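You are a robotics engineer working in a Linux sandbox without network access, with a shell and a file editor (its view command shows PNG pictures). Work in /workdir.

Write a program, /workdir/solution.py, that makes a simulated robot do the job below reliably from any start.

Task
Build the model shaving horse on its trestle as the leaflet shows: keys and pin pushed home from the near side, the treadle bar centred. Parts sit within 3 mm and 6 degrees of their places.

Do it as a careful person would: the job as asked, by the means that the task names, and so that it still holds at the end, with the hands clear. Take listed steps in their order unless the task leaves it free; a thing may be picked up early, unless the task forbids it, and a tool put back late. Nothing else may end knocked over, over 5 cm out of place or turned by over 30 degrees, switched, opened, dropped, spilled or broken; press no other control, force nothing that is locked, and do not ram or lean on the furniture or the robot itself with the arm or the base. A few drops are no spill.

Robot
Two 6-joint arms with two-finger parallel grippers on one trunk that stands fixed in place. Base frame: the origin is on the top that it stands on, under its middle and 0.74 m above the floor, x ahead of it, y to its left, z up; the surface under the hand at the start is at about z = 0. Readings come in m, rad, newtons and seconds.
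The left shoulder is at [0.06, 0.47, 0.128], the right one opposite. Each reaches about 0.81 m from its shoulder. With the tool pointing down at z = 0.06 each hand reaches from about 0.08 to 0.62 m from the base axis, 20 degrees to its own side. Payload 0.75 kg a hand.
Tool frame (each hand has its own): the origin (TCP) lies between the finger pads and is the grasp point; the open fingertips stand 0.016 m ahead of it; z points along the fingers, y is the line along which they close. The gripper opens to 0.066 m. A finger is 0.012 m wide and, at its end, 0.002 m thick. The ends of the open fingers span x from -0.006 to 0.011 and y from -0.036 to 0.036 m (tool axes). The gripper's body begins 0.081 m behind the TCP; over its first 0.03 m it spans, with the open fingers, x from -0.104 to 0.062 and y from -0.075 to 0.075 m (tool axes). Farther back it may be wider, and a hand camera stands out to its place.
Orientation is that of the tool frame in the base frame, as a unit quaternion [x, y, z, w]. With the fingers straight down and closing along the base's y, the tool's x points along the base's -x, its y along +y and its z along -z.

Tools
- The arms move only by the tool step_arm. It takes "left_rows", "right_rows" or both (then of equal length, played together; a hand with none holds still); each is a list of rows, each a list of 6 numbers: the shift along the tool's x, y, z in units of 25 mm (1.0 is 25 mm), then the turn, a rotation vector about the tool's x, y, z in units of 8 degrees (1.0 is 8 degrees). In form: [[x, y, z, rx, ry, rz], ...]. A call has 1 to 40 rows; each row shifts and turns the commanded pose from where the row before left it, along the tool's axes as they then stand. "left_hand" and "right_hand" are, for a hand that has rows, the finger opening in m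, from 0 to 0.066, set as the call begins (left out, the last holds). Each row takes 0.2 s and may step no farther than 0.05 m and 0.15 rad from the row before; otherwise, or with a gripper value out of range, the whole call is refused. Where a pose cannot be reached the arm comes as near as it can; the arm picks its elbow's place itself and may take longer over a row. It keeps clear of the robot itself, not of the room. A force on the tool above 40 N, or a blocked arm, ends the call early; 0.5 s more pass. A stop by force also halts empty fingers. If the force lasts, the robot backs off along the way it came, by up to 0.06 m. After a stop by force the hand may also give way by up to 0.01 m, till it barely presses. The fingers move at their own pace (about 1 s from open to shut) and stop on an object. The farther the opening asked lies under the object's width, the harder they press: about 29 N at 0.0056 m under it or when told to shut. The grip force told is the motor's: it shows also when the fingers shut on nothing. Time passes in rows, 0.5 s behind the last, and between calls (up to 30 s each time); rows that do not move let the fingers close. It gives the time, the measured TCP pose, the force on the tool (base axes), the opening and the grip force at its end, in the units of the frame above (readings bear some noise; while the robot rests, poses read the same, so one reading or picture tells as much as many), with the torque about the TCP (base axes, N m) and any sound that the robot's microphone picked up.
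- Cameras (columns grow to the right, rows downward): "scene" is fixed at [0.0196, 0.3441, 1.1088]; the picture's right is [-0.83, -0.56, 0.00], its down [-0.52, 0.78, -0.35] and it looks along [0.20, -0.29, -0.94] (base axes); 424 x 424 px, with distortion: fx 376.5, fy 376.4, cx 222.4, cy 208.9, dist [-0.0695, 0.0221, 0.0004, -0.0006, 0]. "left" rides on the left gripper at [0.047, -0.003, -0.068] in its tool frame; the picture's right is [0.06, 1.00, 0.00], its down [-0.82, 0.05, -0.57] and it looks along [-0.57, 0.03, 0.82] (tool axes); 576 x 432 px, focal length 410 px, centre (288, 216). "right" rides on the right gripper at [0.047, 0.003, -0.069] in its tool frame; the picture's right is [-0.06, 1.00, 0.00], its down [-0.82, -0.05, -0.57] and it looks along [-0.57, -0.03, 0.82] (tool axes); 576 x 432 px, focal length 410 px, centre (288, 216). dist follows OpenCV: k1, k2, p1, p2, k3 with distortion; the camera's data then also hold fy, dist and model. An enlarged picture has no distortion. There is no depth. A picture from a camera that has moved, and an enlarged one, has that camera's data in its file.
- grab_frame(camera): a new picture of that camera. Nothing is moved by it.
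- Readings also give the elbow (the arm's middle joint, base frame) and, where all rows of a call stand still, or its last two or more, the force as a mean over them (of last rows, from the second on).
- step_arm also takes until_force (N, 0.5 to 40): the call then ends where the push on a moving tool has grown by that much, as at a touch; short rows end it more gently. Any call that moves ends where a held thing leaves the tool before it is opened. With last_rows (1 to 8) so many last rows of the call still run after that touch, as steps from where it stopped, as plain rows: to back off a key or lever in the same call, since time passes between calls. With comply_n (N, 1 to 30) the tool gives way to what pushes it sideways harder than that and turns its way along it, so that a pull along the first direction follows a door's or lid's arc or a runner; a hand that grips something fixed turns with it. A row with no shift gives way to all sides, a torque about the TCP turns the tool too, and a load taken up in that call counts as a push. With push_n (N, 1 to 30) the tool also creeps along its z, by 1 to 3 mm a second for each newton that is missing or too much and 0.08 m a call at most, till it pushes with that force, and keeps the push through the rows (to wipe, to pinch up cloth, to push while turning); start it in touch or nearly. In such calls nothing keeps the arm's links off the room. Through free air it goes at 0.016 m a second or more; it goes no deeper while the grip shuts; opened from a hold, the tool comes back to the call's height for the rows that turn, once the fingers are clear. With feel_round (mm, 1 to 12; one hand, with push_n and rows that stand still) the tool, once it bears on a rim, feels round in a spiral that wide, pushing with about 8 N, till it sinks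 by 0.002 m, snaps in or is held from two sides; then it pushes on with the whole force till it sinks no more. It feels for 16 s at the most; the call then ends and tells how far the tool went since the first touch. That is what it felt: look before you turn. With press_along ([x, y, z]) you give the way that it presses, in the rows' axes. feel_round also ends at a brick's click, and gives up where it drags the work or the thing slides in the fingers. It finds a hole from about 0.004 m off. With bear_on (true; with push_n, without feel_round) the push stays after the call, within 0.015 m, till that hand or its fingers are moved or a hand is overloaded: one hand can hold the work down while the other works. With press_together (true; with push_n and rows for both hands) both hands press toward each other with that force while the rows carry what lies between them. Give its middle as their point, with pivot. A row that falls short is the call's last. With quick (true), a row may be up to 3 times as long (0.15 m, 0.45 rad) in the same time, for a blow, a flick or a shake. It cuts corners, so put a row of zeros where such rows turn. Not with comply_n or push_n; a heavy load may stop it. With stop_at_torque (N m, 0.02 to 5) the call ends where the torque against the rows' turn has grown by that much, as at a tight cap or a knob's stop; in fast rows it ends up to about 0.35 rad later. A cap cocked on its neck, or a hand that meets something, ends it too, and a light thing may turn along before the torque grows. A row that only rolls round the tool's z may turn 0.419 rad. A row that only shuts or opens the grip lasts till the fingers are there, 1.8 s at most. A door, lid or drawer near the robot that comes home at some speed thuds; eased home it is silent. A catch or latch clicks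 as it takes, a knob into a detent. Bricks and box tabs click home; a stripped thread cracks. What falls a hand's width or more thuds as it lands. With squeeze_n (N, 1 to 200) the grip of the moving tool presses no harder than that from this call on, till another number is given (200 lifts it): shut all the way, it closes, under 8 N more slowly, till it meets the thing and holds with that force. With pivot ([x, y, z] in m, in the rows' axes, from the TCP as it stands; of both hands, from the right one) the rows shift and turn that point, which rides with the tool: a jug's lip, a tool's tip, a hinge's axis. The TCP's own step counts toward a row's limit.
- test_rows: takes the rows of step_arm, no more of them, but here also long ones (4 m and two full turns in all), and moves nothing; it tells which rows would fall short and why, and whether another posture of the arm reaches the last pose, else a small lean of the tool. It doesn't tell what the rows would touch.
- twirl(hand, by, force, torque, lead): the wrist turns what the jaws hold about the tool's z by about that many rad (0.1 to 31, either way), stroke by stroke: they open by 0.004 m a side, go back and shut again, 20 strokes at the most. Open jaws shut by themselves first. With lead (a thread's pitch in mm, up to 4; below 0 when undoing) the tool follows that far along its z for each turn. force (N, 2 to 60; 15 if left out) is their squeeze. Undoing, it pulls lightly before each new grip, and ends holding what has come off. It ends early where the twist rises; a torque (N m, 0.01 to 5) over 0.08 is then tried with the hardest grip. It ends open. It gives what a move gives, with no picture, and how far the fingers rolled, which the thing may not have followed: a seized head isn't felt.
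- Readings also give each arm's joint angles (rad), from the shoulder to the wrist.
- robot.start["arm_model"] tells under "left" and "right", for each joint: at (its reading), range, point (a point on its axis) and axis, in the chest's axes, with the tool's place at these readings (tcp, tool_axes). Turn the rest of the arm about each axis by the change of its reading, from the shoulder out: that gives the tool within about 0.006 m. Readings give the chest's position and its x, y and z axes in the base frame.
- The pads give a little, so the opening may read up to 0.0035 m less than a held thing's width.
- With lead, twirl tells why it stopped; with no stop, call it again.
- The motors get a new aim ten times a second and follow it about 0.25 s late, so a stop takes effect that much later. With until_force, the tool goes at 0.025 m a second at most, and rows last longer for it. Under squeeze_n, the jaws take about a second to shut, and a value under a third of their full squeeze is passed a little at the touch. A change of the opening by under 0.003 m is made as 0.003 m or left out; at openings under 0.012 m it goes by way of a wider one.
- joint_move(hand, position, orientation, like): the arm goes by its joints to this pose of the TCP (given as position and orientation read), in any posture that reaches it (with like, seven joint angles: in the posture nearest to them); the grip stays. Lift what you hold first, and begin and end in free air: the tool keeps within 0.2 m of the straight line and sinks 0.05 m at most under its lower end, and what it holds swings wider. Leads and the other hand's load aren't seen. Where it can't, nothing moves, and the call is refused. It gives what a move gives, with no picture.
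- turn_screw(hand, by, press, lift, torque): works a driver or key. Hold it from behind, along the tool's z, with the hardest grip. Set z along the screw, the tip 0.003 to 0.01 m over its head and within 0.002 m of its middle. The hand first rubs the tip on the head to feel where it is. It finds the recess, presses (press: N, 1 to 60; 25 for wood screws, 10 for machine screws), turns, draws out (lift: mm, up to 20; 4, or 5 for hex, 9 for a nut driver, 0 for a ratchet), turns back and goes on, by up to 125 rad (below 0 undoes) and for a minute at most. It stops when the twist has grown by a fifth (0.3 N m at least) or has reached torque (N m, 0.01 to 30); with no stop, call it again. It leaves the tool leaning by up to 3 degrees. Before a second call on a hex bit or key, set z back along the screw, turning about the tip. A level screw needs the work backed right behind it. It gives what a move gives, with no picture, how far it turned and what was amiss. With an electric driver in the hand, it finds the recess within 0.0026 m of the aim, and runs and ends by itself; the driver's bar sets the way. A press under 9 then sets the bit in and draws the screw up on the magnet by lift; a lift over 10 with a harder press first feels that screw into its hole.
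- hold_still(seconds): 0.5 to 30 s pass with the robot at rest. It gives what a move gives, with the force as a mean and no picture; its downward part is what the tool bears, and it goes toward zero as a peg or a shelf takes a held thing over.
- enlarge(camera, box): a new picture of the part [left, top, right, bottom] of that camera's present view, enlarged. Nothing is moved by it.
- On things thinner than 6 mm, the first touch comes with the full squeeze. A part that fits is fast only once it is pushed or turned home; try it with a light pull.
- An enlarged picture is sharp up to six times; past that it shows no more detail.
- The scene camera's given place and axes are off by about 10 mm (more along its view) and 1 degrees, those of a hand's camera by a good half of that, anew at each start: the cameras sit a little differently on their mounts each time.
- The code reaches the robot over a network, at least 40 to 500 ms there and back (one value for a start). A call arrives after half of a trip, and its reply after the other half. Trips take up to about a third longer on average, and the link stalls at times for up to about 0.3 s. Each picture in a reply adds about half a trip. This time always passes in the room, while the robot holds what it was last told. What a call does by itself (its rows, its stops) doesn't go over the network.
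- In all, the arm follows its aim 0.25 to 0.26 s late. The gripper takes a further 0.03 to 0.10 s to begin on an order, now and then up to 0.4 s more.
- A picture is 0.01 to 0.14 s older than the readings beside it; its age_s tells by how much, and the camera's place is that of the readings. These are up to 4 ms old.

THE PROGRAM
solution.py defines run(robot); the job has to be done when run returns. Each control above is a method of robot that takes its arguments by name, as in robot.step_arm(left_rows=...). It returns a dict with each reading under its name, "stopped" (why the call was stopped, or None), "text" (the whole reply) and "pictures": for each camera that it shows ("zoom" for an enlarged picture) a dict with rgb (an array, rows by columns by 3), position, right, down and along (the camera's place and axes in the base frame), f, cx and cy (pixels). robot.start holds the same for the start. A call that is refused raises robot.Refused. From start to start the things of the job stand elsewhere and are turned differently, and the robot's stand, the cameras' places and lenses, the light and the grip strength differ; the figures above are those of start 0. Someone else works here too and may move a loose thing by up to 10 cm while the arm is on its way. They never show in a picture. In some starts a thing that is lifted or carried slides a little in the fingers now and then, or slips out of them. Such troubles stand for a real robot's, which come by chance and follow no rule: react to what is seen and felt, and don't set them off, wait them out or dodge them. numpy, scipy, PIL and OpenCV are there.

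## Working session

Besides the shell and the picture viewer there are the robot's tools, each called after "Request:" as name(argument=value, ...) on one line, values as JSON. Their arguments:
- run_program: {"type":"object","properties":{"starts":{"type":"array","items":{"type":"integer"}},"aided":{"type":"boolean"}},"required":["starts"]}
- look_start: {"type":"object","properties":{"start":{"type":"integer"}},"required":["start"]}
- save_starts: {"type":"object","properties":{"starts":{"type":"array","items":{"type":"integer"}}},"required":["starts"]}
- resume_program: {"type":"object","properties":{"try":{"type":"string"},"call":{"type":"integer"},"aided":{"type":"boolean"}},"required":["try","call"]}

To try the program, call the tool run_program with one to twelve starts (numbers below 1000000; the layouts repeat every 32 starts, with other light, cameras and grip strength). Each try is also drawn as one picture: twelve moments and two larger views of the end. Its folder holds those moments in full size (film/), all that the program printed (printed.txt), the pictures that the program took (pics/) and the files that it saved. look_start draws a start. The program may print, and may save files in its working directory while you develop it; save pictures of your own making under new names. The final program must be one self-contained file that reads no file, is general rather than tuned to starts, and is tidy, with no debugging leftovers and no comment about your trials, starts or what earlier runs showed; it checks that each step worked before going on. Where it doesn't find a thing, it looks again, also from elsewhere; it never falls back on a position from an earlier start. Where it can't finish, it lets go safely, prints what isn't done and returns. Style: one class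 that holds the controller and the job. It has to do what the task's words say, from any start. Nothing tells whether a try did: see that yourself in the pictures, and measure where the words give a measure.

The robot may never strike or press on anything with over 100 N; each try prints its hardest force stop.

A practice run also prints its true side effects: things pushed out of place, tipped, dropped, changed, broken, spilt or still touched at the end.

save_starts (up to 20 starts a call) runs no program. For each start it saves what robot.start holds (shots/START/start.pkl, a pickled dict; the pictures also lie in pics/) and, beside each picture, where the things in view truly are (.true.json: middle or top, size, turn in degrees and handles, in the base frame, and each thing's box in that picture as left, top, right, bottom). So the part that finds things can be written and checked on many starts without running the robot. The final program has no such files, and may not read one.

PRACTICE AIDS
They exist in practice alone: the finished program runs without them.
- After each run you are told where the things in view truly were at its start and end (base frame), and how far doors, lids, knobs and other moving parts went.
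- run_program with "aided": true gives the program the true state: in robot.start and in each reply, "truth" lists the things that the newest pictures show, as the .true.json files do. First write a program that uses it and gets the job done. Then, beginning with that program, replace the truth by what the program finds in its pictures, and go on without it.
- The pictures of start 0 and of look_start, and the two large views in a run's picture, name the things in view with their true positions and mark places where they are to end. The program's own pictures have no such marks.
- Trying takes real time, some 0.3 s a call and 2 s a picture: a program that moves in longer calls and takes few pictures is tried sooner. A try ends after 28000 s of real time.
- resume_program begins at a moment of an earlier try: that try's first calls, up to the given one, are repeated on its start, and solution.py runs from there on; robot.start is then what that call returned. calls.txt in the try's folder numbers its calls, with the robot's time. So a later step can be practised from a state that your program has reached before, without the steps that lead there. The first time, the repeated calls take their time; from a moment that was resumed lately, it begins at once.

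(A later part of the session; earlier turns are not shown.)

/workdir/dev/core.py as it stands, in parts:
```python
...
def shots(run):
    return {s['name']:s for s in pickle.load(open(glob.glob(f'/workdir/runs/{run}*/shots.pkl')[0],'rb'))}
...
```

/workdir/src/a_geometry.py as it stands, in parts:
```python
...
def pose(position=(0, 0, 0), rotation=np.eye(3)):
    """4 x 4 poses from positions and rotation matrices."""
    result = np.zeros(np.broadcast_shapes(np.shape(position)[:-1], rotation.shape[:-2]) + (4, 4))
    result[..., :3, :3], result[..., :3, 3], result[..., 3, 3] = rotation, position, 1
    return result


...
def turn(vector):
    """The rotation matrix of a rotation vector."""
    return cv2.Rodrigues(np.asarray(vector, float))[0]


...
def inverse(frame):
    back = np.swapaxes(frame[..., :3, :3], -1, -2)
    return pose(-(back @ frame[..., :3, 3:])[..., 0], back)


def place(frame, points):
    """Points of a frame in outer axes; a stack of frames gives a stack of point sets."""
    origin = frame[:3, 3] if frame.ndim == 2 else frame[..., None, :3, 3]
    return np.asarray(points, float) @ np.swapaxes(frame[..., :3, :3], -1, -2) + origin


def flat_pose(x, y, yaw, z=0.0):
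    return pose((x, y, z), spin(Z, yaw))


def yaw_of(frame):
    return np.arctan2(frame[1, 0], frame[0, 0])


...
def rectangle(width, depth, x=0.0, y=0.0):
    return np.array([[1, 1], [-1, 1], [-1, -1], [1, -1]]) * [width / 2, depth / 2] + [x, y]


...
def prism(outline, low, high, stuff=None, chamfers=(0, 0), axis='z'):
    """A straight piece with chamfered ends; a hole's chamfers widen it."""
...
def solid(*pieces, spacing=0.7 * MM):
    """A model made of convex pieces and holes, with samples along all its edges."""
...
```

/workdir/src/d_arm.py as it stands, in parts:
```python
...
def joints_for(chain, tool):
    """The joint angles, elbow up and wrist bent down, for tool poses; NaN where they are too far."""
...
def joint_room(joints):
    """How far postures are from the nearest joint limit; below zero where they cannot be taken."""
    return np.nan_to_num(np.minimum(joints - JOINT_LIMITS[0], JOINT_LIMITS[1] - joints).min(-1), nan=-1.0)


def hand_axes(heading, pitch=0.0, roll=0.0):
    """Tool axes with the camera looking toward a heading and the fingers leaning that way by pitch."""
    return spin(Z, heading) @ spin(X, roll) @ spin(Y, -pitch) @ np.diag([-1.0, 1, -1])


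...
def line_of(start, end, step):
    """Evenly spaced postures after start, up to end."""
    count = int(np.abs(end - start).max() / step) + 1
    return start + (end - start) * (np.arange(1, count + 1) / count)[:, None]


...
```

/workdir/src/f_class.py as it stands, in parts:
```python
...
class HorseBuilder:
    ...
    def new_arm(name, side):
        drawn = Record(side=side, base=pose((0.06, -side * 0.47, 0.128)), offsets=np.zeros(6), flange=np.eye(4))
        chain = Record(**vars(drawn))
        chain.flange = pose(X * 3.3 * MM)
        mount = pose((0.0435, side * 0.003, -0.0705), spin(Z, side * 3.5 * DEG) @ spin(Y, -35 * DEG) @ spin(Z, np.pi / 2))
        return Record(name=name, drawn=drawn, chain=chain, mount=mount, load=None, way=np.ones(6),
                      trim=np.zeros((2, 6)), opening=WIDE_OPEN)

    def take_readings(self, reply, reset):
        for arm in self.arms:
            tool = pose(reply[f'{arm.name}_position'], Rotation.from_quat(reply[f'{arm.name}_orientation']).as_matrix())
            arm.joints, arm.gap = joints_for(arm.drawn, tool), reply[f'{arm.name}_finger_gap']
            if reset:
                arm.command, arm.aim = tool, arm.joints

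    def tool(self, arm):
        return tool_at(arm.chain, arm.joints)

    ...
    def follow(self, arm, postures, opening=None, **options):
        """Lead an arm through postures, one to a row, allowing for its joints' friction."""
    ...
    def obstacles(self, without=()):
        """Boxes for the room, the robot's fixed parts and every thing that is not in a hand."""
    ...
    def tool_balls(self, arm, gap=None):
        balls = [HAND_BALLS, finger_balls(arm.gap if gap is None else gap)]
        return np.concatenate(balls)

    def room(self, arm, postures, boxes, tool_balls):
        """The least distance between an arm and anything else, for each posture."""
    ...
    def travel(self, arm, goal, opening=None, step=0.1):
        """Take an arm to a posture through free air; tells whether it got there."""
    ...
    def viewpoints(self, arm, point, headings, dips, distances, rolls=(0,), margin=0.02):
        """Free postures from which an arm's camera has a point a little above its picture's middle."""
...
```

```bash
cd /workdir && cat > dev/ex2.py <<'E'
from core import *
class Spy:
    """logs every call"""
    def __init__(s,robot):
        s._r=robot; s.start=robot.start; s.Refused=robot.Refused; s.log=open('log.txt','w'); s.calls=[]; s.truth=robot.start.get('truth')
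    def p(s,*a): print(*a,file=s.log); s.log.flush()
    def __getattr__(s,n):
        def f(**k):
            r=getattr(s._r,n)(**k)
            s.calls.append((n,k,{a:b for a,b in r.items() if a not in('pictures','truth')}))
            if r.get('truth'): s.truth=r['truth']
            if r.get('stopped'): s.p('STOP',len(s.calls),r['stopped'])
            return r
        return f
class Ex(HorseBuilder):
    def __init__(s,robot):
        super().__init__(Spy(robot)); s.p=s.robot.p; s.shots=[]; s.data=[]
        s.walls=np.array([0.72,0.62])
        for t in robot.start['truth']:
            sz=np.array(t['size'])*1000
            if 'trestle' in t['name']: m=TRESTLE
            elif t['tilt']>45: m=solid(prism(rectangle(sz[2],sz[1]),0,24,'x'),spacing=0.01)
            else: m=solid(prism(rectangle(sz[0],sz[1]),0,t['foot_top_z'][1]*1000,'x'),spacing=0.01)
            s.things.append(Record(name=t['name'],model=m,frame=flat_pose(*t['centre'][:2],t['yaw']*DEG),state='loose',truth=t))
    def shot(s,arm,name,point=None,radius=None):
        if point is None: r=s.robot.grab_frame(camera=arm.name)
        else:
            cam=s.tool(arm)@arm.mount; l=place(inverse(cam),point); c=l[:2]/l[2]*410.3+[288,216]; hh=max(36,radius/l[2]*410.3); hh=min(hh,215)
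            c=np.clip(c,[hh*4/3,hh],[576-hh*4/3,432-hh])
            r=s.robot.enlarge(camera=arm.name,box=[int(c[0]-hh*4/3),int(c[1]-hh),int(c[0]+hh*4/3),int(c[1]+hh)])
        s.shots.append(dict(name=name,cam=arm.name,pic=list(r['pictures'].values())[0],truth=r.get('truth'),q=[a.joints for a in s.arms],gap=[a.gap for a in s.arms]))
    def look(s,arm,point,heading,dip,dist,spread=8):
        Q,G=s.viewpoints(arm,point,heading+np.array([0,-1,1,-2,2])*spread*DEG,dip+np.array([0,5,10,20,30])*DEG,dist*np.array([1,1.25,0.8,1.5]),np.array([0,-40,40,-90,90,180])*DEG)
        if not len(Q): s.p('no view',arm.name,point,heading/DEG); return False
        c=abs(G[:,0]-heading)*2+abs(G[:,1]-dip)+abs(G[:,2]/dist-1)*0.5+abs(G[:,3])*0.05
        for k in np.argsort(c)[:3]:
            if s.travel(arm,Q[k],step=0.08): s.p('view',arm.name,G[k]); return True
        s.p('no path'); return False
    def save(s): pickle.dump(s.shots,open('shots.pkl','wb')); pickle.dump((s.robot.calls,s.data),open('calls.pkl','wb'))
E
cat > solution.py <<'E'
import sys; sys.path.insert(0,'/workdir/dev')
from ex2 import *
def run(robot):
    e=Ex(robot); L,R=e.arms
    try:
        park=[joints_for(a.chain,pose([0.33,-a.side*0.36,0.33],hand_axes(a.side*20*DEG))) for a in e.arms]
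        for a,q in zip(e.arms,park): e.p(e.travel(a,q))
        get=lambda n:[t for t in e.things if n in t.name]
        lf=get('leaflet')[0]
        if e.look(R,place(lf.frame,[0,0,0.125]),yaw_of(lf.frame)+np.pi/2,35*DEG,0.4):
            e.shot(R,'leaf')
            for i in range(4):
                for j in range(3):
                    r=e.robot.enlarge(camera='right',box=[80+i*100,70+j*80,80+i*100+120,70+j*80+90])
                    e.shots.append(dict(name=f'leaf{i}{j}',pic=r['pictures']['zoom']))
        for n,t in [('pin',get('pivot')[0]),('bar',get('bar')[0]),('rest',get('rest')[0])]+[(f'key{i}',k) for i,k in enumerate(get('key')[:2])]:
            c=np.array(t.truth['centre'])
            for j,(hd,dip) in enumerate(((0,15),(90,15),(180,15),(270,15),(40,80))):
                if n in('bar',) and j not in (4,): continue
                if e.look(R,c,yaw_of(t.frame)+hd*DEG,dip*DEG,0.2): e.shot(R,f'{n}_{j}',c,0.09 if n in('rest','bar') else 0.05)
        e.travel(R,park[1])
        for n,t in [('riser0',get('riser')[0]),('riser1',get('riser')[1]),('bridge',get('bridge')[0]),('lever',get('lever')[0]),('block',get('block')[0])]:
            c=np.array(t.truth['centre'])
            for j,(hd,dip) in enumerate(((90,5),(270,5),(0,15),(180,15))):
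                if n=='lever':
                    if j>1: continue
                    for z in (0.035,0.135,0.18):
                        c[2]=z
                        if e.look(L,c,yaw_of(t.frame)+hd*DEG,0*DEG,0.2): e.shot(L,f'{n}_{j}_{z}',c,0.045)
                elif e.look(L,c,yaw_of(t.frame)+hd*DEG,dip*DEG,0.2): e.shot(L,f'{n}_{j}',c,0.06)
        T=get('trestle')[0].frame
        for j,(x,z,dip) in enumerate(((-0.035,0.03,20),(-0.035,0.106,80),(-0.125,0.106,80))):
            c=place(T,[x,0,z])
            if e.look(L,c,yaw_of(T)+np.pi/2,dip*DEG,0.2): e.shot(L,f'tres_{j}',c,0.06)
        # friction data
        rng=np.random.default_rng(1)
        for a in (L,R):
            for k in range(14):
                while True:
                    F=pose([rng.uniform(.15,.5),-a.side*rng.uniform(-0.05,0.4),rng.uniform(.15,.35)],hand_axes(rng.uniform(-2,2),rng.uniform(-.4,.9)))
                    q=joints_for(a.chain,F)
                    if joint_room(q)>0.1 and e.room(a,q,e.obstacles(),e.tool_balls(a))>0.06: break
                if not e.travel(a,q,step=0.1 if k%2 else 0.14): continue
                e.data.append(('far',a.name,q,a.way.copy(),a.joints,joints_for(a.drawn,a.command),len(e.robot.calls)))
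                w=rng.choice([-1,1],6)
                for rep,(sg,back) in enumerate(((1,0.02),(1,0.02),(-1,0.02),(-1,0.02),(-1,0.01))):
                    b=q-sg*w*back
                    e.follow(a,[b,b]+list(line_of(b,q,0.0051))+[q])
                    e.data.append(('rep',a.name,q,a.way.copy(),a.joints,joints_for(a.drawn,a.command),len(e.robot.calls)))
                e.take_readings(e.robot.hold_still(seconds=3),False)
                e.data.append(('hold',a.name,q,a.way.copy(),a.joints,joints_for(a.drawn,a.command),len(e.robot.calls)))
            e.travel(a,park[a is R])
    finally: e.save()
E
python -c "import sys; sys.path.insert(0,'dev'); import ex2"
```

```text
(no output)
```

Request:
run_program(starts=[3,12], aided=true)

```text
start 3: the program crashed; ended at 0 s after 0 calls; force stops 0; side effects: none; picture: runs/010_start3/film.png
truly, at the start (base frame, m): model trestle middle [0.342, 0.025, 0.064], turned -84.0 degrees; cherry riser middle [0.474, 0.131, 0.045], turned 76.0 degrees; cherry riser middle [0.615, 0.489, 0.045], turned -120.0 degrees; slotted bridge middle [0.362, 0.381, 0.01], turned -96.0 degrees; walnut horse head middle [0.466, -0.236, 0.011], turned 19.0 degrees; brass pivot pin middle [0.346, -0.236, 0.016], turned -91.0 degrees; walnut treadle bar middle [0.348, -0.278, 0.016], turned -91.0 degrees; tapered walnut key middle [0.347, -0.32, 0.017], turned -91.0 degrees; tapered walnut key middle [0.187, -0.346, 0.005], turned 54.0 degrees; tapered walnut key middle [0.455, -0.497, 0.005], turned 89.0 degrees; cherry seat board middle [0.454, -0.371, 0.007], turned -137.0 degrees; green leather seat pad middle [0.232, 0.323, 0.008], turned -16.0 degrees; pin rest middle [0.347, -0.32, 0.007], turned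 -91.0 degrees; leaflet middle [0.637, -0.144, 0.133], turned -91.0 degrees; slotted block middle [0.447, 0.37, 0.012], turned -90.0 degrees
truly, at the end (base frame, m): model trestle middle [0.342, 0.025, 0.064], turned -84.0 degrees; cherry riser middle [0.474, 0.131, 0.045], turned 76.0 degrees; cherry riser middle [0.615, 0.489, 0.045], turned -120.0 degrees; slotted bridge middle [0.362, 0.381, 0.01], turned -96.0 degrees; walnut horse head middle [0.466, -0.236, 0.011], turned 19.0 degrees; brass pivot pin middle [0.346, -0.236, 0.016], turned -91.0 degrees; walnut treadle bar middle [0.348, -0.278, 0.016], turned -91.0 degrees; tapered walnut key middle [0.347, -0.32, 0.017], turned -91.0 degrees; tapered walnut key middle [0.187, -0.346, 0.005], turned 54.0 degrees; tapered walnut key middle [0.455, -0.497, 0.005], turned 89.0 degrees; cherry seat board middle [0.454, -0.371, 0.007], turned -137.0 degrees; green leather seat pad middle [0.232, 0.323, 0.008], turned -16.0 degrees; pin rest middle [0.347, -0.32, 0.007], turned -91.0 degrees; leaflet middle [0.637, -0.144, 0.133], turned -91.0 degrees; slotted block middle [0.447, 0.37, 0.012], turned -90.0 degrees
Traceback (most recent call last):
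  File "solution.py", line 6, in run
    park=[joints_for(a.chain,pose([0.33,-a.side*0.36,0.33],hand_axes(a.side*20*DEG))) for a in e.arms]
                                         ^^^^^^
AttributeError: 'types.SimpleNamespace' object has no attribute 'side'

start 12: the program crashed; ended at 0 s after 0 calls; force stops 0; side effects: none; picture: runs/010_start12/film.png
truly, at the start (base frame, m): model trestle middle [0.361, 0.032, 0.064], turned -90.0 degrees; cherry riser middle [0.479, 0.159, 0.045], turned 62.0 degrees; cherry riser middle [0.655, 0.317, 0.045], turned 99.0 degrees; slotted bridge middle [0.314, 0.373, 0.01], turned -91.0 degrees; maple lever middle [0.429, 0.308, 0.105], turned -105.0 degrees; walnut horse head middle [0.212, -0.092, 0.011], turned 89.0 degrees; brass pivot pin middle [0.349, -0.217, 0.016], turned -86.0 degrees; walnut treadle bar middle [0.355, -0.258, 0.016], turned -86.0 degrees; tapered walnut key middle [0.274, -0.321, 0.005], turned 116.0 degrees; tapered walnut key middle [0.361, -0.342, 0.017], turned -86.0 degrees; tapered walnut key middle [0.135, -0.358, 0.005], turned 70.0 degrees; cherry seat board middle [0.484, -0.434, 0.007], turned 2.0 degrees; green leather seat pad middle [0.14, 0.289, 0.008], turned 134.0 degrees; slotted block middle [0.445, 0.366, 0.012], turned -105.0 degrees; pin rest middle [0.358, -0.3, 0.007], turned -86.0 degrees; leaflet middle [0.616, -0.116, 0.133], turned -89.0 degrees
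truly, at the end (base frame, m): model trestle middle [0.361, 0.032, 0.064], turned -90.0 degrees; cherry riser middle [0.479, 0.159, 0.045], turned 62.0 degrees; cherry riser middle [0.655, 0.317, 0.045], turned 99.0 degrees; slotted bridge middle [0.314, 0.373, 0.01], turned -91.0 degrees; maple lever middle [0.429, 0.308, 0.105], turned -105.0 degrees; walnut horse head middle [0.212, -0.092, 0.011], turned 89.0 degrees; brass pivot pin middle [0.349, -0.217, 0.016], turned -86.0 degrees; walnut treadle bar middle [0.355, -0.258, 0.016], turned -86.0 degrees; tapered walnut key middle [0.274, -0.321, 0.005], turned 116.0 degrees; tapered walnut key middle [0.361, -0.342, 0.017], turned -86.0 degrees; tapered walnut key middle [0.135, -0.358, 0.005], turned 70.0 degrees; cherry seat board middle [0.484, -0.434, 0.007], turned 2.0 degrees; green leather seat pad middle [0.14, 0.289, 0.008], turned 134.0 degrees; slotted block middle [0.445, 0.366, 0.012], turned -105.0 degrees; pin rest middle [0.358, -0.3, 0.007], turned -86.0 degrees; leaflet middle [0.616, -0.116, 0.133], turned -89.0 degrees
Traceback (most recent call last):
  File "solution.py", line 6, in run
    park=[joints_for(a.chain,pose([0.33,-a.side*0.36,0.33],hand_axes(a.side*20*DEG))) for a in e.arms]
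                                         ^^^^^^
AttributeError: 'types.SimpleNamespace' object has no attribute 'side'
```

```bash
cd /workdir && sed -i 's/return Record(name=name, drawn=drawn,/return Record(name=name, side=side, drawn=drawn,/' src/f_class.py && python - <<'E'
s=open('/workdir/dev/ex2.py').read()
s=s.replace("        for t in robot.start['truth']:\n","""        tr=list(robot.start['truth'])
        if not any('lever' in t['name'] for t in tr):
            b=[t for t in tr if 'block' in t['name']][0]; c=place(flat_pose(*b['centre'][:2],b['yaw']*DEG),[0.06,0,0.105])
            tr.append(dict(name='lever',centre=list(c),size=[.026,.014,.195],yaw=b['yaw'],tilt=0,foot_top_z=[0.008,0.203]))
        for t in tr:
""")
open('/workdir/dev/ex2.py','w').write(s)
E
cat > dev/mock.py <<'E'
from core import *
class Mock:
    class Refused(Exception): pass
    def __init__(s,n):
        s.start=pickle.load(open(f'/workdir/shots/{n}/start.pkl','rb'))
        th={}
        for c in ('scene','left','right'):
            for t in json.load(open(f'/workdir/shots/{n}/pics/000_{c}.true.json'))['things']: th[t['name']+str(t['centre'])]=t
        s.start['truth']=list(th.values()); s.st={k:v for k,v in s.start.items() if k!='pictures'}
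        s.T={h:pose(s.st[h+'_position'],Rotation.from_quat(s.st[h+'_orientation']).as_matrix()) for h in HANDS}; s.n=0; s.rows=0
    def step_arm(s,**k):
        s.n+=1
        for h in HANDS:
            rows=k.get(h+'_rows',[]); assert len(rows)<=40; s.rows+=len(rows)
            for r in rows:
                r=np.array(r); assert np.linalg.norm(r[:3])*.025<=0.05 and np.linalg.norm(r[3:])*8*DEG<=0.15
                s.T[h]=s.T[h]@pose(r[:3]*.025,turn(r[3:]*8*DEG))
            s.st[h+'_position']=list(s.T[h][:3,3]); s.st[h+'_orientation']=list(Rotation.from_matrix(s.T[h][:3,:3]).as_quat())
            if h+'_hand' in k: s.st[h+'_finger_gap']=k[h+'_hand']
        return dict(s.st,stopped=None)
    def hold_still(s,seconds): return dict(s.st,stopped=None)
    def grab_frame(s,camera): return dict(pictures={camera:s.start['pictures'][camera]})
    def enlarge(s,camera,box): return dict(pictures={'zoom':s.start['pictures'][camera]})
E
mkdir -p /tmp/mk && cd /tmp/mk && time python -c "
import sys; sys.path[:0]=['/workdir/dev','/workdir']
from mock import *
import solution
m=Mock(3); solution.run(m); print(m.n,m.rows)
"; cat log.txt | head -70
```

```text
Still running in the background as job /tmp/bash_jobs.1000/6c1e6284b2ce (pid 2206).
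```

```bash
J=/tmp/bash_jobs.1000/6c1e6284b2ce; cat $J/rc 2>/dev/null; kill -- -$(cat $J/pid) 2>/dev/null; cat $J/stdout $J/stderr | tail; cat /tmp/mk/log.txt | head -70
```

```text
True
True
view right [-0.0175  0.6109  0.4     0.    ]
view right [-1.5882  0.7854  0.3     0.    ]
view right [-0.0175  0.2618  0.2     0.    ]
view right [1.5533 0.3491 0.2    0.    ]
view right [3.1241 0.7854 0.2    0.    ]
view right [-0.8901  1.3963  0.2     0.    ]
view right [-0.8901  1.3963  0.2     0.    ]
no view right [0.342 0.025 0.064] -84.0
view right [0.1047 0.2618 0.2    0.    ]
view right [1.6755 0.3491 0.3    0.    ]
no view right [0.342 0.025 0.064] 185.99999999999997
view right [-0.7679  1.3963  0.2     0.6981]
view right [-1.5882  0.7854  0.2     0.    ]
view right [-0.0175  0.3491  0.2     0.    ]
view right [1.5533 0.3491 0.2    0.    ]
view right [3.1241 0.7854 0.2    0.    ]
view right [-0.8901  1.3963  0.2     0.    ]
view right [0.9425 0.6109 0.3    0.    ]
view right [2.5133 0.2618 0.2    0.    ]
view right [ 4.0841  0.6109  0.2    -0.6981]
view right [5.6549 0.2618 0.2    0.    ]
view right [1.6406 1.3963 0.2    0.    ]
no view left [0.474 0.131 0.045] 166.0
view left [6.0388 0.4363 0.3    0.6981]
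view left [ 1.3265  0.7854  0.2    -0.6981]
view left [ 4.468   0.2618  0.25   -0.6981]
view left [-0.5236  0.0873  0.16    0.6981]
no view left [0.615 0.489 0.045] 150.0
no view left [0.615 0.489 0.045] -119.99999999999999
view left [1.0472 0.4363 0.2    0.    ]
view left [-0.1047  0.4363  0.16    0.    ]
view left [3.0369 0.6109 0.25   0.6981]
view left [-1.6755  0.7854  0.2     0.    ]
view left [1.4661 0.6109 0.25   0.    ]
view left [0.     0.1745 0.2    0.    ]
view left [0.  0.  0.2 0. ]
view left [0.     0.     0.2    0.6981]
view left [3.1416 0.5236 0.16   0.6981]
no view left [0.447 0.31  0.135] 180.0
no view left [0.447 0.31  0.18 ] 180.0
view left [0.     0.2618 0.25   0.    ]
view left [3.1416 0.6109 0.16   0.6981]
view left [-1.5708  0.6109  0.2     0.    ]
view left [1.5708 0.4363 0.3    0.    ]
view left [0.1047 0.3491 0.2    0.    ]
view left [0.1047 1.3963 0.2    0.    ]
view left [0.1047 1.3963 0.2    0.    ]
```

```bash
cd /workdir && sed -i "s/e.tool_balls(a))>0.06/e.tool_balls(a))>0.04/; s/get('rest')/get('pin rest')/" solution.py && cd /tmp/mk && time timeout 100 python -c "
import sys; sys.path[:0]=['/workdir/dev','/workdir']
from mock import *
import solution
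m=Mock(3); solution.run(m); print(m.n,m.rows)
"
```

```text
235 2995
real	0m5.703s
user	0m5.659s
sys	0m0.162s
```

Request:
run_program(starts=[3,12], aided=true)

```text
start 3: the program crashed; ended at 166 s after 110 calls; force stops 1, the hardest at 57 N; side effects: none; picture: runs/011_start3/film.png
truly, at the start (base frame, m): model trestle middle [0.342, 0.025, 0.064], turned -84.0 degrees; cherry riser middle [0.474, 0.131, 0.045], turned 76.0 degrees; cherry riser middle [0.615, 0.489, 0.045], turned -120.0 degrees; slotted bridge middle [0.362, 0.381, 0.01], turned -96.0 degrees; walnut horse head middle [0.466, -0.236, 0.011], turned 19.0 degrees; brass pivot pin middle [0.346, -0.236, 0.016], turned -91.0 degrees; walnut treadle bar middle [0.348, -0.278, 0.016], turned -91.0 degrees; tapered walnut key middle [0.347, -0.32, 0.017], turned -91.0 degrees; tapered walnut key middle [0.187, -0.346, 0.005], turned 54.0 degrees; tapered walnut key middle [0.455, -0.497, 0.005], turned 89.0 degrees; cherry seat board middle [0.454, -0.371, 0.007], turned -137.0 degrees; green leather seat pad middle [0.232, 0.323, 0.008], turned -16.0 degrees; pin rest middle [0.347, -0.32, 0.007], turned -91.0 degrees; leaflet middle [0.637, -0.144, 0.133], turned -91.0 degrees; slotted block middle [0.447, 0.37, 0.012], turned -90.0 degrees
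truly, at the end (base frame, m): model trestle middle [0.337, 0.025, 0.064], turned -82.0 degrees; cherry riser middle [0.488, 0.183, 0.015], turned -107.0 degrees; cherry riser middle [0.615, 0.489, 0.045], turned -120.0 degrees; slotted bridge middle [0.362, 0.381, 0.01], turned -96.0 degrees; maple lever middle [0.447, 0.31, 0.105], turned -90.0 degrees; walnut horse head middle [0.466, -0.236, 0.011], turned 19.0 degrees; brass pivot pin middle [0.346, -0.236, 0.016], turned -91.0 degrees; walnut treadle bar middle [0.348, -0.278, 0.016], turned -91.0 degrees; tapered walnut key middle [0.347, -0.32, 0.017], turned -91.0 degrees; tapered walnut key middle [0.187, -0.346, 0.005], turned 54.0 degrees; tapered walnut key middle [0.455, -0.497, 0.005], turned 89.0 degrees; cherry seat board middle [0.454, -0.371, 0.007], turned -137.0 degrees; leaflet middle [0.637, -0.144, 0.133], turned -91.0 degrees
Traceback (most recent call last):
  File "solution.py", line 30, in run
    elif e.look(L,c,yaw_of(t.frame)+hd*DEG,dip*DEG,0.2): e.shot(L,f'{n}_{j}',c,0.06)
                                                         ~~~~~~^^^^^^^^^^^^^^^^^^^^^
  File "/workdir/dev/ex2.py", line 34, in shot
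    r=s.robot.enlarge(camera=arm.name,box=[int(c[0]-hh*4/3),int(c[1]-hh),int(c[0]+hh*4/3),int(c[1]+hh)])
                                           ~~~^^^^^^^^^^^^^
ValueError: cannot convert float NaN to integer

start 12: the program ran to its end; ended at 691 s after 286 calls; force stops 2, the hardest at 45 N; side effects: none; picture: runs/011_start12/film.png
truly, at the start (base frame, m): model trestle middle [0.361, 0.032, 0.064], turned -90.0 degrees; cherry riser middle [0.479, 0.159, 0.045], turned 62.0 degrees; cherry riser middle [0.655, 0.317, 0.045], turned 99.0 degrees; slotted bridge middle [0.314, 0.373, 0.01], turned -91.0 degrees; maple lever middle [0.429, 0.308, 0.105], turned -105.0 degrees; walnut horse head middle [0.212, -0.092, 0.011], turned 89.0 degrees; brass pivot pin middle [0.349, -0.217, 0.016], turned -86.0 degrees; walnut treadle bar middle [0.355, -0.258, 0.016], turned -86.0 degrees; tapered walnut key middle [0.274, -0.321, 0.005], turned 116.0 degrees; tapered walnut key middle [0.361, -0.342, 0.017], turned -86.0 degrees; tapered walnut key middle [0.135, -0.358, 0.005], turned 70.0 degrees; cherry seat board middle [0.484, -0.434, 0.007], turned 2.0 degrees; green leather seat pad middle [0.14, 0.289, 0.008], turned 134.0 degrees; slotted block middle [0.445, 0.366, 0.012], turned -105.0 degrees; pin rest middle [0.358, -0.3, 0.007], turned -86.0 degrees; leaflet middle [0.616, -0.116, 0.133], turned -89.0 degrees
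truly, at the end (base frame, m): model trestle middle [0.362, 0.033, 0.064], turned -90.0 degrees; cherry riser middle [0.479, 0.159, 0.045], turned 62.0 degrees; cherry riser middle [0.655, 0.317, 0.045], turned 99.0 degrees; slotted bridge middle [0.314, 0.373, 0.01], turned -91.0 degrees; maple lever middle [0.429, 0.308, 0.105], turned -105.0 degrees; walnut horse head middle [0.212, -0.092, 0.011], turned 89.0 degrees; brass pivot pin middle [0.352, -0.217, 0.016], turned -77.0 degrees; walnut treadle bar middle [0.364, -0.257, 0.016], turned -78.0 degrees; tapered walnut key middle [0.299, -0.372, 0.004], turned -176.0 degrees; tapered walnut key middle [0.389, -0.338, 0.017], turned -70.0 degrees; tapered walnut key middle [0.135, -0.358, 0.005], turned 70.0 degrees; cherry seat board middle [0.484, -0.434, 0.007], turned 2.0 degrees; green leather seat pad middle [0.14, 0.289, 0.008], turned 134.0 degrees; pin rest middle [0.373, -0.298, 0.007], turned -78.0 degrees; leaflet middle [0.616, -0.116, 0.133], turned -89.0 degrees
truly, parts that move: tan card box left front ear turns from 90 (shut) to 0 (open) degrees: -0 at the start, -0 to -0 on the way, -0 at the end; tan card box inner wall turns from 90 (shut) to 0 (open) degrees: -0 at the start, -0 to -0 on the way, -0 at the end; tan card box wall top turns from 90 (shut) to 0 (open) degrees: -0 at the start, -0 to -0 on the way, -0 at the end; tan card box front wall turns from 90 (shut) to 0 (open) degrees: -0 at the start, -0 to -0 on the way, -0 at the end
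```

```bash
cd /workdir; grep -n STOP runs/011_start*/log.txt; cat > /tmp/a1.py <<'E'
import sys; sys.path.insert(0,'/workdir/dev')
from core import *
for run in ('011_start3','011_start12'):
    calls,data=pickle.load(open(f'/workdir/runs/{run}/calls.pkl','rb'))
    print(run)
    import re
    for i,(n,k,r) in enumerate(calls):
        if n!='step_arm': continue
        first=r['text'].split('\n')[0]
        rest=[l for l in r['text'].split('\n') if not re.match(r'(clock|left|right|chest)',l)]
        h='left' if 'left_rows' in k else 'right'
        if i<3 or len(' '.join(rest))>60: print(i,h,len(k[h+'_rows']),' | '.join(rest)[:400])
E
timeout 100 python /tmp/a1.py | head -60
```

```text
runs/011_start12/log.txt:14:STOP 42 stopped in row 9 (right hand): the force on the tool passed its limit at 45 N (the readings are from after the stop); the commanded pose is now the measured one
runs/011_start12/log.txt:45:STOP 115 stopped in row 7 (left hand): the force on the tool passed its limit at 40 N (the readings are from after the stop); the commanded pose is now the measured one
runs/011_start12/log.txt:52:STOP 132 stopped in row 3 (left hand): the arm was blocked (upper arm on something outside); the commanded pose is now the measured one
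runs/011_start12/log.txt:53:STOP 133 stopped in row 3 (left hand): the arm was blocked (upper arm on something outside); the commanded pose is now the measured one
runs/011_start12/log.txt:54:STOP 134 stopped in row 3 (left hand): the arm was blocked (upper arm on something outside); the commanded pose is now the measured one
runs/011_start12/log.txt:55:STOP 135 stopped in row 4 (left hand): the arm was blocked (upper arm on something outside); the commanded pose is now the measured one
runs/011_start12/log.txt:56:STOP 136 stopped in row 3 (left hand): the arm was blocked (upper arm on something outside); the commanded pose is now the measured one
runs/011_start12/log.txt:57:STOP 137 stopped in row 10 (left hand): the arm was blocked (upper arm on something outside); the commanded pose is now the measured one
runs/011_start12/log.txt:58:STOP 138 stopped in row 2 (left hand): the arm was blocked (upper arm on something outside); the commanded pose is now the measured one
runs/011_start12/log.txt:59:STOP 139 stopped in row 3 (left hand): the arm was blocked (upper arm on something outside); the commanded pose is now the measured one
runs/011_start3/log.txt:11:STOP 37 stopped in row 17 (right hand): the force on the tool passed its limit at 57 N (the readings are from after the stop); the commanded pose is now the measured one
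011_start3
0 left 9 
1 right 9 
2 right 11 
36 right 27 stops so far: 1, the hardest at 57 N | stopped in row 17 (right hand): the force on the tool passed its limit at 57 N (the readings are from after the stop); the commanded pose is now the measured one
011_start12
0 left 9 
1 right 11 
2 right 11 
41 right 26 stops so far: 1, the hardest at 45 N | stopped in row 9 (right hand): the force on the tool passed its limit at 45 N (the readings are from after the stop); the commanded pose is now the measured one
114 left 38 the left wrist leant on something, up to 15 N | stops so far: 2, the hardest at 45 N | stopped in row 7 (left hand): the force on the tool passed its limit at 40 N (the readings are from after the stop); the commanded pose is now the measured one
115 left 37 the left wrist leant on something, up to 6 N | stops so far: 2, the hardest at 45 N
131 left 39 the left upper arm leant on something, up to 38 N | hardest press of base, trunk or arm so far: 37 N | stops so far: 3, the hardest at 45 N | stopped in row 3 (left hand): the arm was blocked (upper arm on something outside); the commanded pose is now the measured one
132 left 40 the left upper arm leant on something, up to 36 N | hardest press of base, trunk or arm so far: 37 N | stops so far: 4, the hardest at 45 N | stopped in row 3 (left hand): the arm was blocked (upper arm on something outside); the commanded pose is now the measured one
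133 left 28 the left upper arm leant on something, up to 37 N | hardest press of base, trunk or arm so far: 37 N | stops so far: 5, the hardest at 45 N | stopped in row 3 (left hand): the arm was blocked (upper arm on something outside); the commanded pose is now the measured one
134 left 33 the left upper arm leant on something, up to 45 N | hardest press of base, trunk or arm so far: 44 N | stops so far: 6, the hardest at 45 N | stopped in row 4 (left hand): the arm was blocked (upper arm on something outside); the commanded pose is now the measured one
135 left 38 the left upper arm leant on something, up to 48 N | hardest press of base, trunk or arm so far: 45 N | stops so far: 7, the hardest at 45 N | stopped in row 3 (left hand): the arm was blocked (upper arm on something outside); the commanded pose is now the measured one
136 left 31 the left upper arm leant on something, up to 36 N | hardest press of base, trunk or arm so far: 45 N | stops so far: 8, the hardest at 45 N | stopped in row 10 (left hand): the arm was blocked (upper arm on something outside); the commanded pose is now the measured one
137 left 30 the left upper arm leant on something, up to 47 N | hardest press of base, trunk or arm so far: 46 N | stops so far: 9, the hardest at 45 N | stopped in row 2 (left hand): the arm was blocked (upper arm on something outside); the commanded pose is now the measured one
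138 left 30 the left upper arm leant on something, up to 45 N | hardest press of base, trunk or arm so far: 46 N | stops so far: 10, the hardest at 45 N | stopped in row 3 (left hand): the arm was blocked (upper arm on something outside); the commanded pose is now the measured one
139 left 33 the left upper arm leant on something, up to 7 N | hardest press of base, trunk or arm so far: 46 N | stops so far: 10, the hardest at 45 N
140 left 32 hardest press of base, trunk or arm so far: 46 N | stops so far: 10, the hardest at 45 N
141 left 32 hardest press of base, trunk or arm so far: 46 N | stops so far: 10, the hardest at 45 N
142 left 7 hardest press of base, trunk or arm so far: 46 N | stops so far: 10, the hardest at 45 N
143 left 7 hardest press of base, trunk or arm so far: 46 N | stops so far: 10, the hardest at 45 N
144 left 7 hardest press of base, trunk or arm so far: 46 N | stops so far: 10, the hardest at 45 N
145 left 7 hardest press of base, trunk or arm so far: 46 N | stops so far: 10, the hardest at 45 N
146 left 5 hardest press of base, trunk or arm so far: 46 N | stops so far: 10, the hardest at 45 N
148 left 28 hardest press of base, trunk or arm so far: 46 N | stops so far: 10, the hardest at 45 N
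149 left 7 hardest press of base, trunk or arm so far: 46 N | stops so far: 10, the hardest at 45 N
150 left 7 hardest press of base, trunk or arm so far: 46 N | stops so far: 10, the hardest at 45 N
151 left 7 hardest press of base, trunk or arm so far: 46 N | stops so far: 10, the hardest at 45 N
152 left 7 hardest press of base, trunk or arm so far: 46 N | stops so far: 10, the hardest at 45 N
153 left 5 hardest press of base, trunk or arm so far: 46 N | stops so far: 10, the hardest at 45 N
155 left 35 hardest press of base, trunk or arm so far: 46 N | stops so far: 10, the hardest at 45 N
156 left 7 hardest press of base, trunk or arm so far: 46 N | stops so far: 10, the hardest at 45 N
157 left 7 hardest press of base, trunk or arm so far: 46 N | stops so far: 10, the hardest at 45 N
158 left 7 hardest press of base, trunk or arm so far: 46 N | stops so far: 10, the hardest at 45 N
159 left 7 hardest press of base, trunk or arm so far: 46 N | stops so far: 10, the hardest at 45 N
160 left 5 hardest press of base, trunk or arm so far: 46 N | stops so far: 10, the hardest at 45 N
162 left 22 hardest press of base, trunk or arm so far: 46 N | stops so far: 10, the hardest at 45 N
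163 left 22 hardest press of base, trunk or arm so far: 46 N | stops so far: 10, the hardest at 45 N
164 left 7 hardest press of base, trunk or arm so far: 46 N | stops so far: 10, the hardest at 45 N
165 left 7 hardest press of base, trunk or arm so far: 46 N | stops so far: 10, the hardest at 45 N
166 left 7 hardest press of base, trunk or arm so far: 46 N | stops so far: 10, the hardest at 45 N
167 left 7 hardest press of base, trunk or arm so far: 46 N | stops so far: 10, the hardest at 45 N
168 left 5 hardest press of base, trunk or arm so far: 46 N | stops so far: 10, the hardest at 45 N
170 left 8 hardest press of base, trunk or arm so far: 46 N | stops so far: 10, the hardest at 45 N
171 left 7 hardest press of base, trunk or arm so far: 46 N | stops so far: 10, the hardest at 45 N
172 left 7 hardest press of base, trunk or arm so far: 46 N | stops so far: 10, the hardest at 45 N
173 left 7 hardest press of base, trunk or arm so far: 46 N | stops so far: 10, the hardest at 45 N
174 left 7 hardest press of base, trunk or arm so far: 46 N | stops so far: 10, the hardest at 45 N
175 left 5 hardest press of base, trunk or arm so far: 46 N | stops so far: 10, the hardest at 45 N
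177 left 10 hardest press of base, trunk or arm so far: 46 N | stops so far: 10, the hardest at 45 N
178 left 7 hardest press of base, trunk or arm so far: 46 N | stops so far: 10, the hardest at 45 N
179 left 7 hardest press of base, trunk or arm so far: 46 N | stops so far: 10, the hardest at 45 N
180 left 7 hardest press of base, trunk or arm so far: 46 N | stops so far: 10, the hardest at 45 N
181 left 7 hardest press of base, trunk or arm so far: 46 N | stops so far: 10, the hardest at 45 N
182 left 5 hardest press of base, trunk or arm so far: 46 N | stops so far: 10, the hardest at 45 N
184 left 15 hardest press of base, trunk or arm so far: 46 N | stops so far: 10, the hardest at 45 N
```

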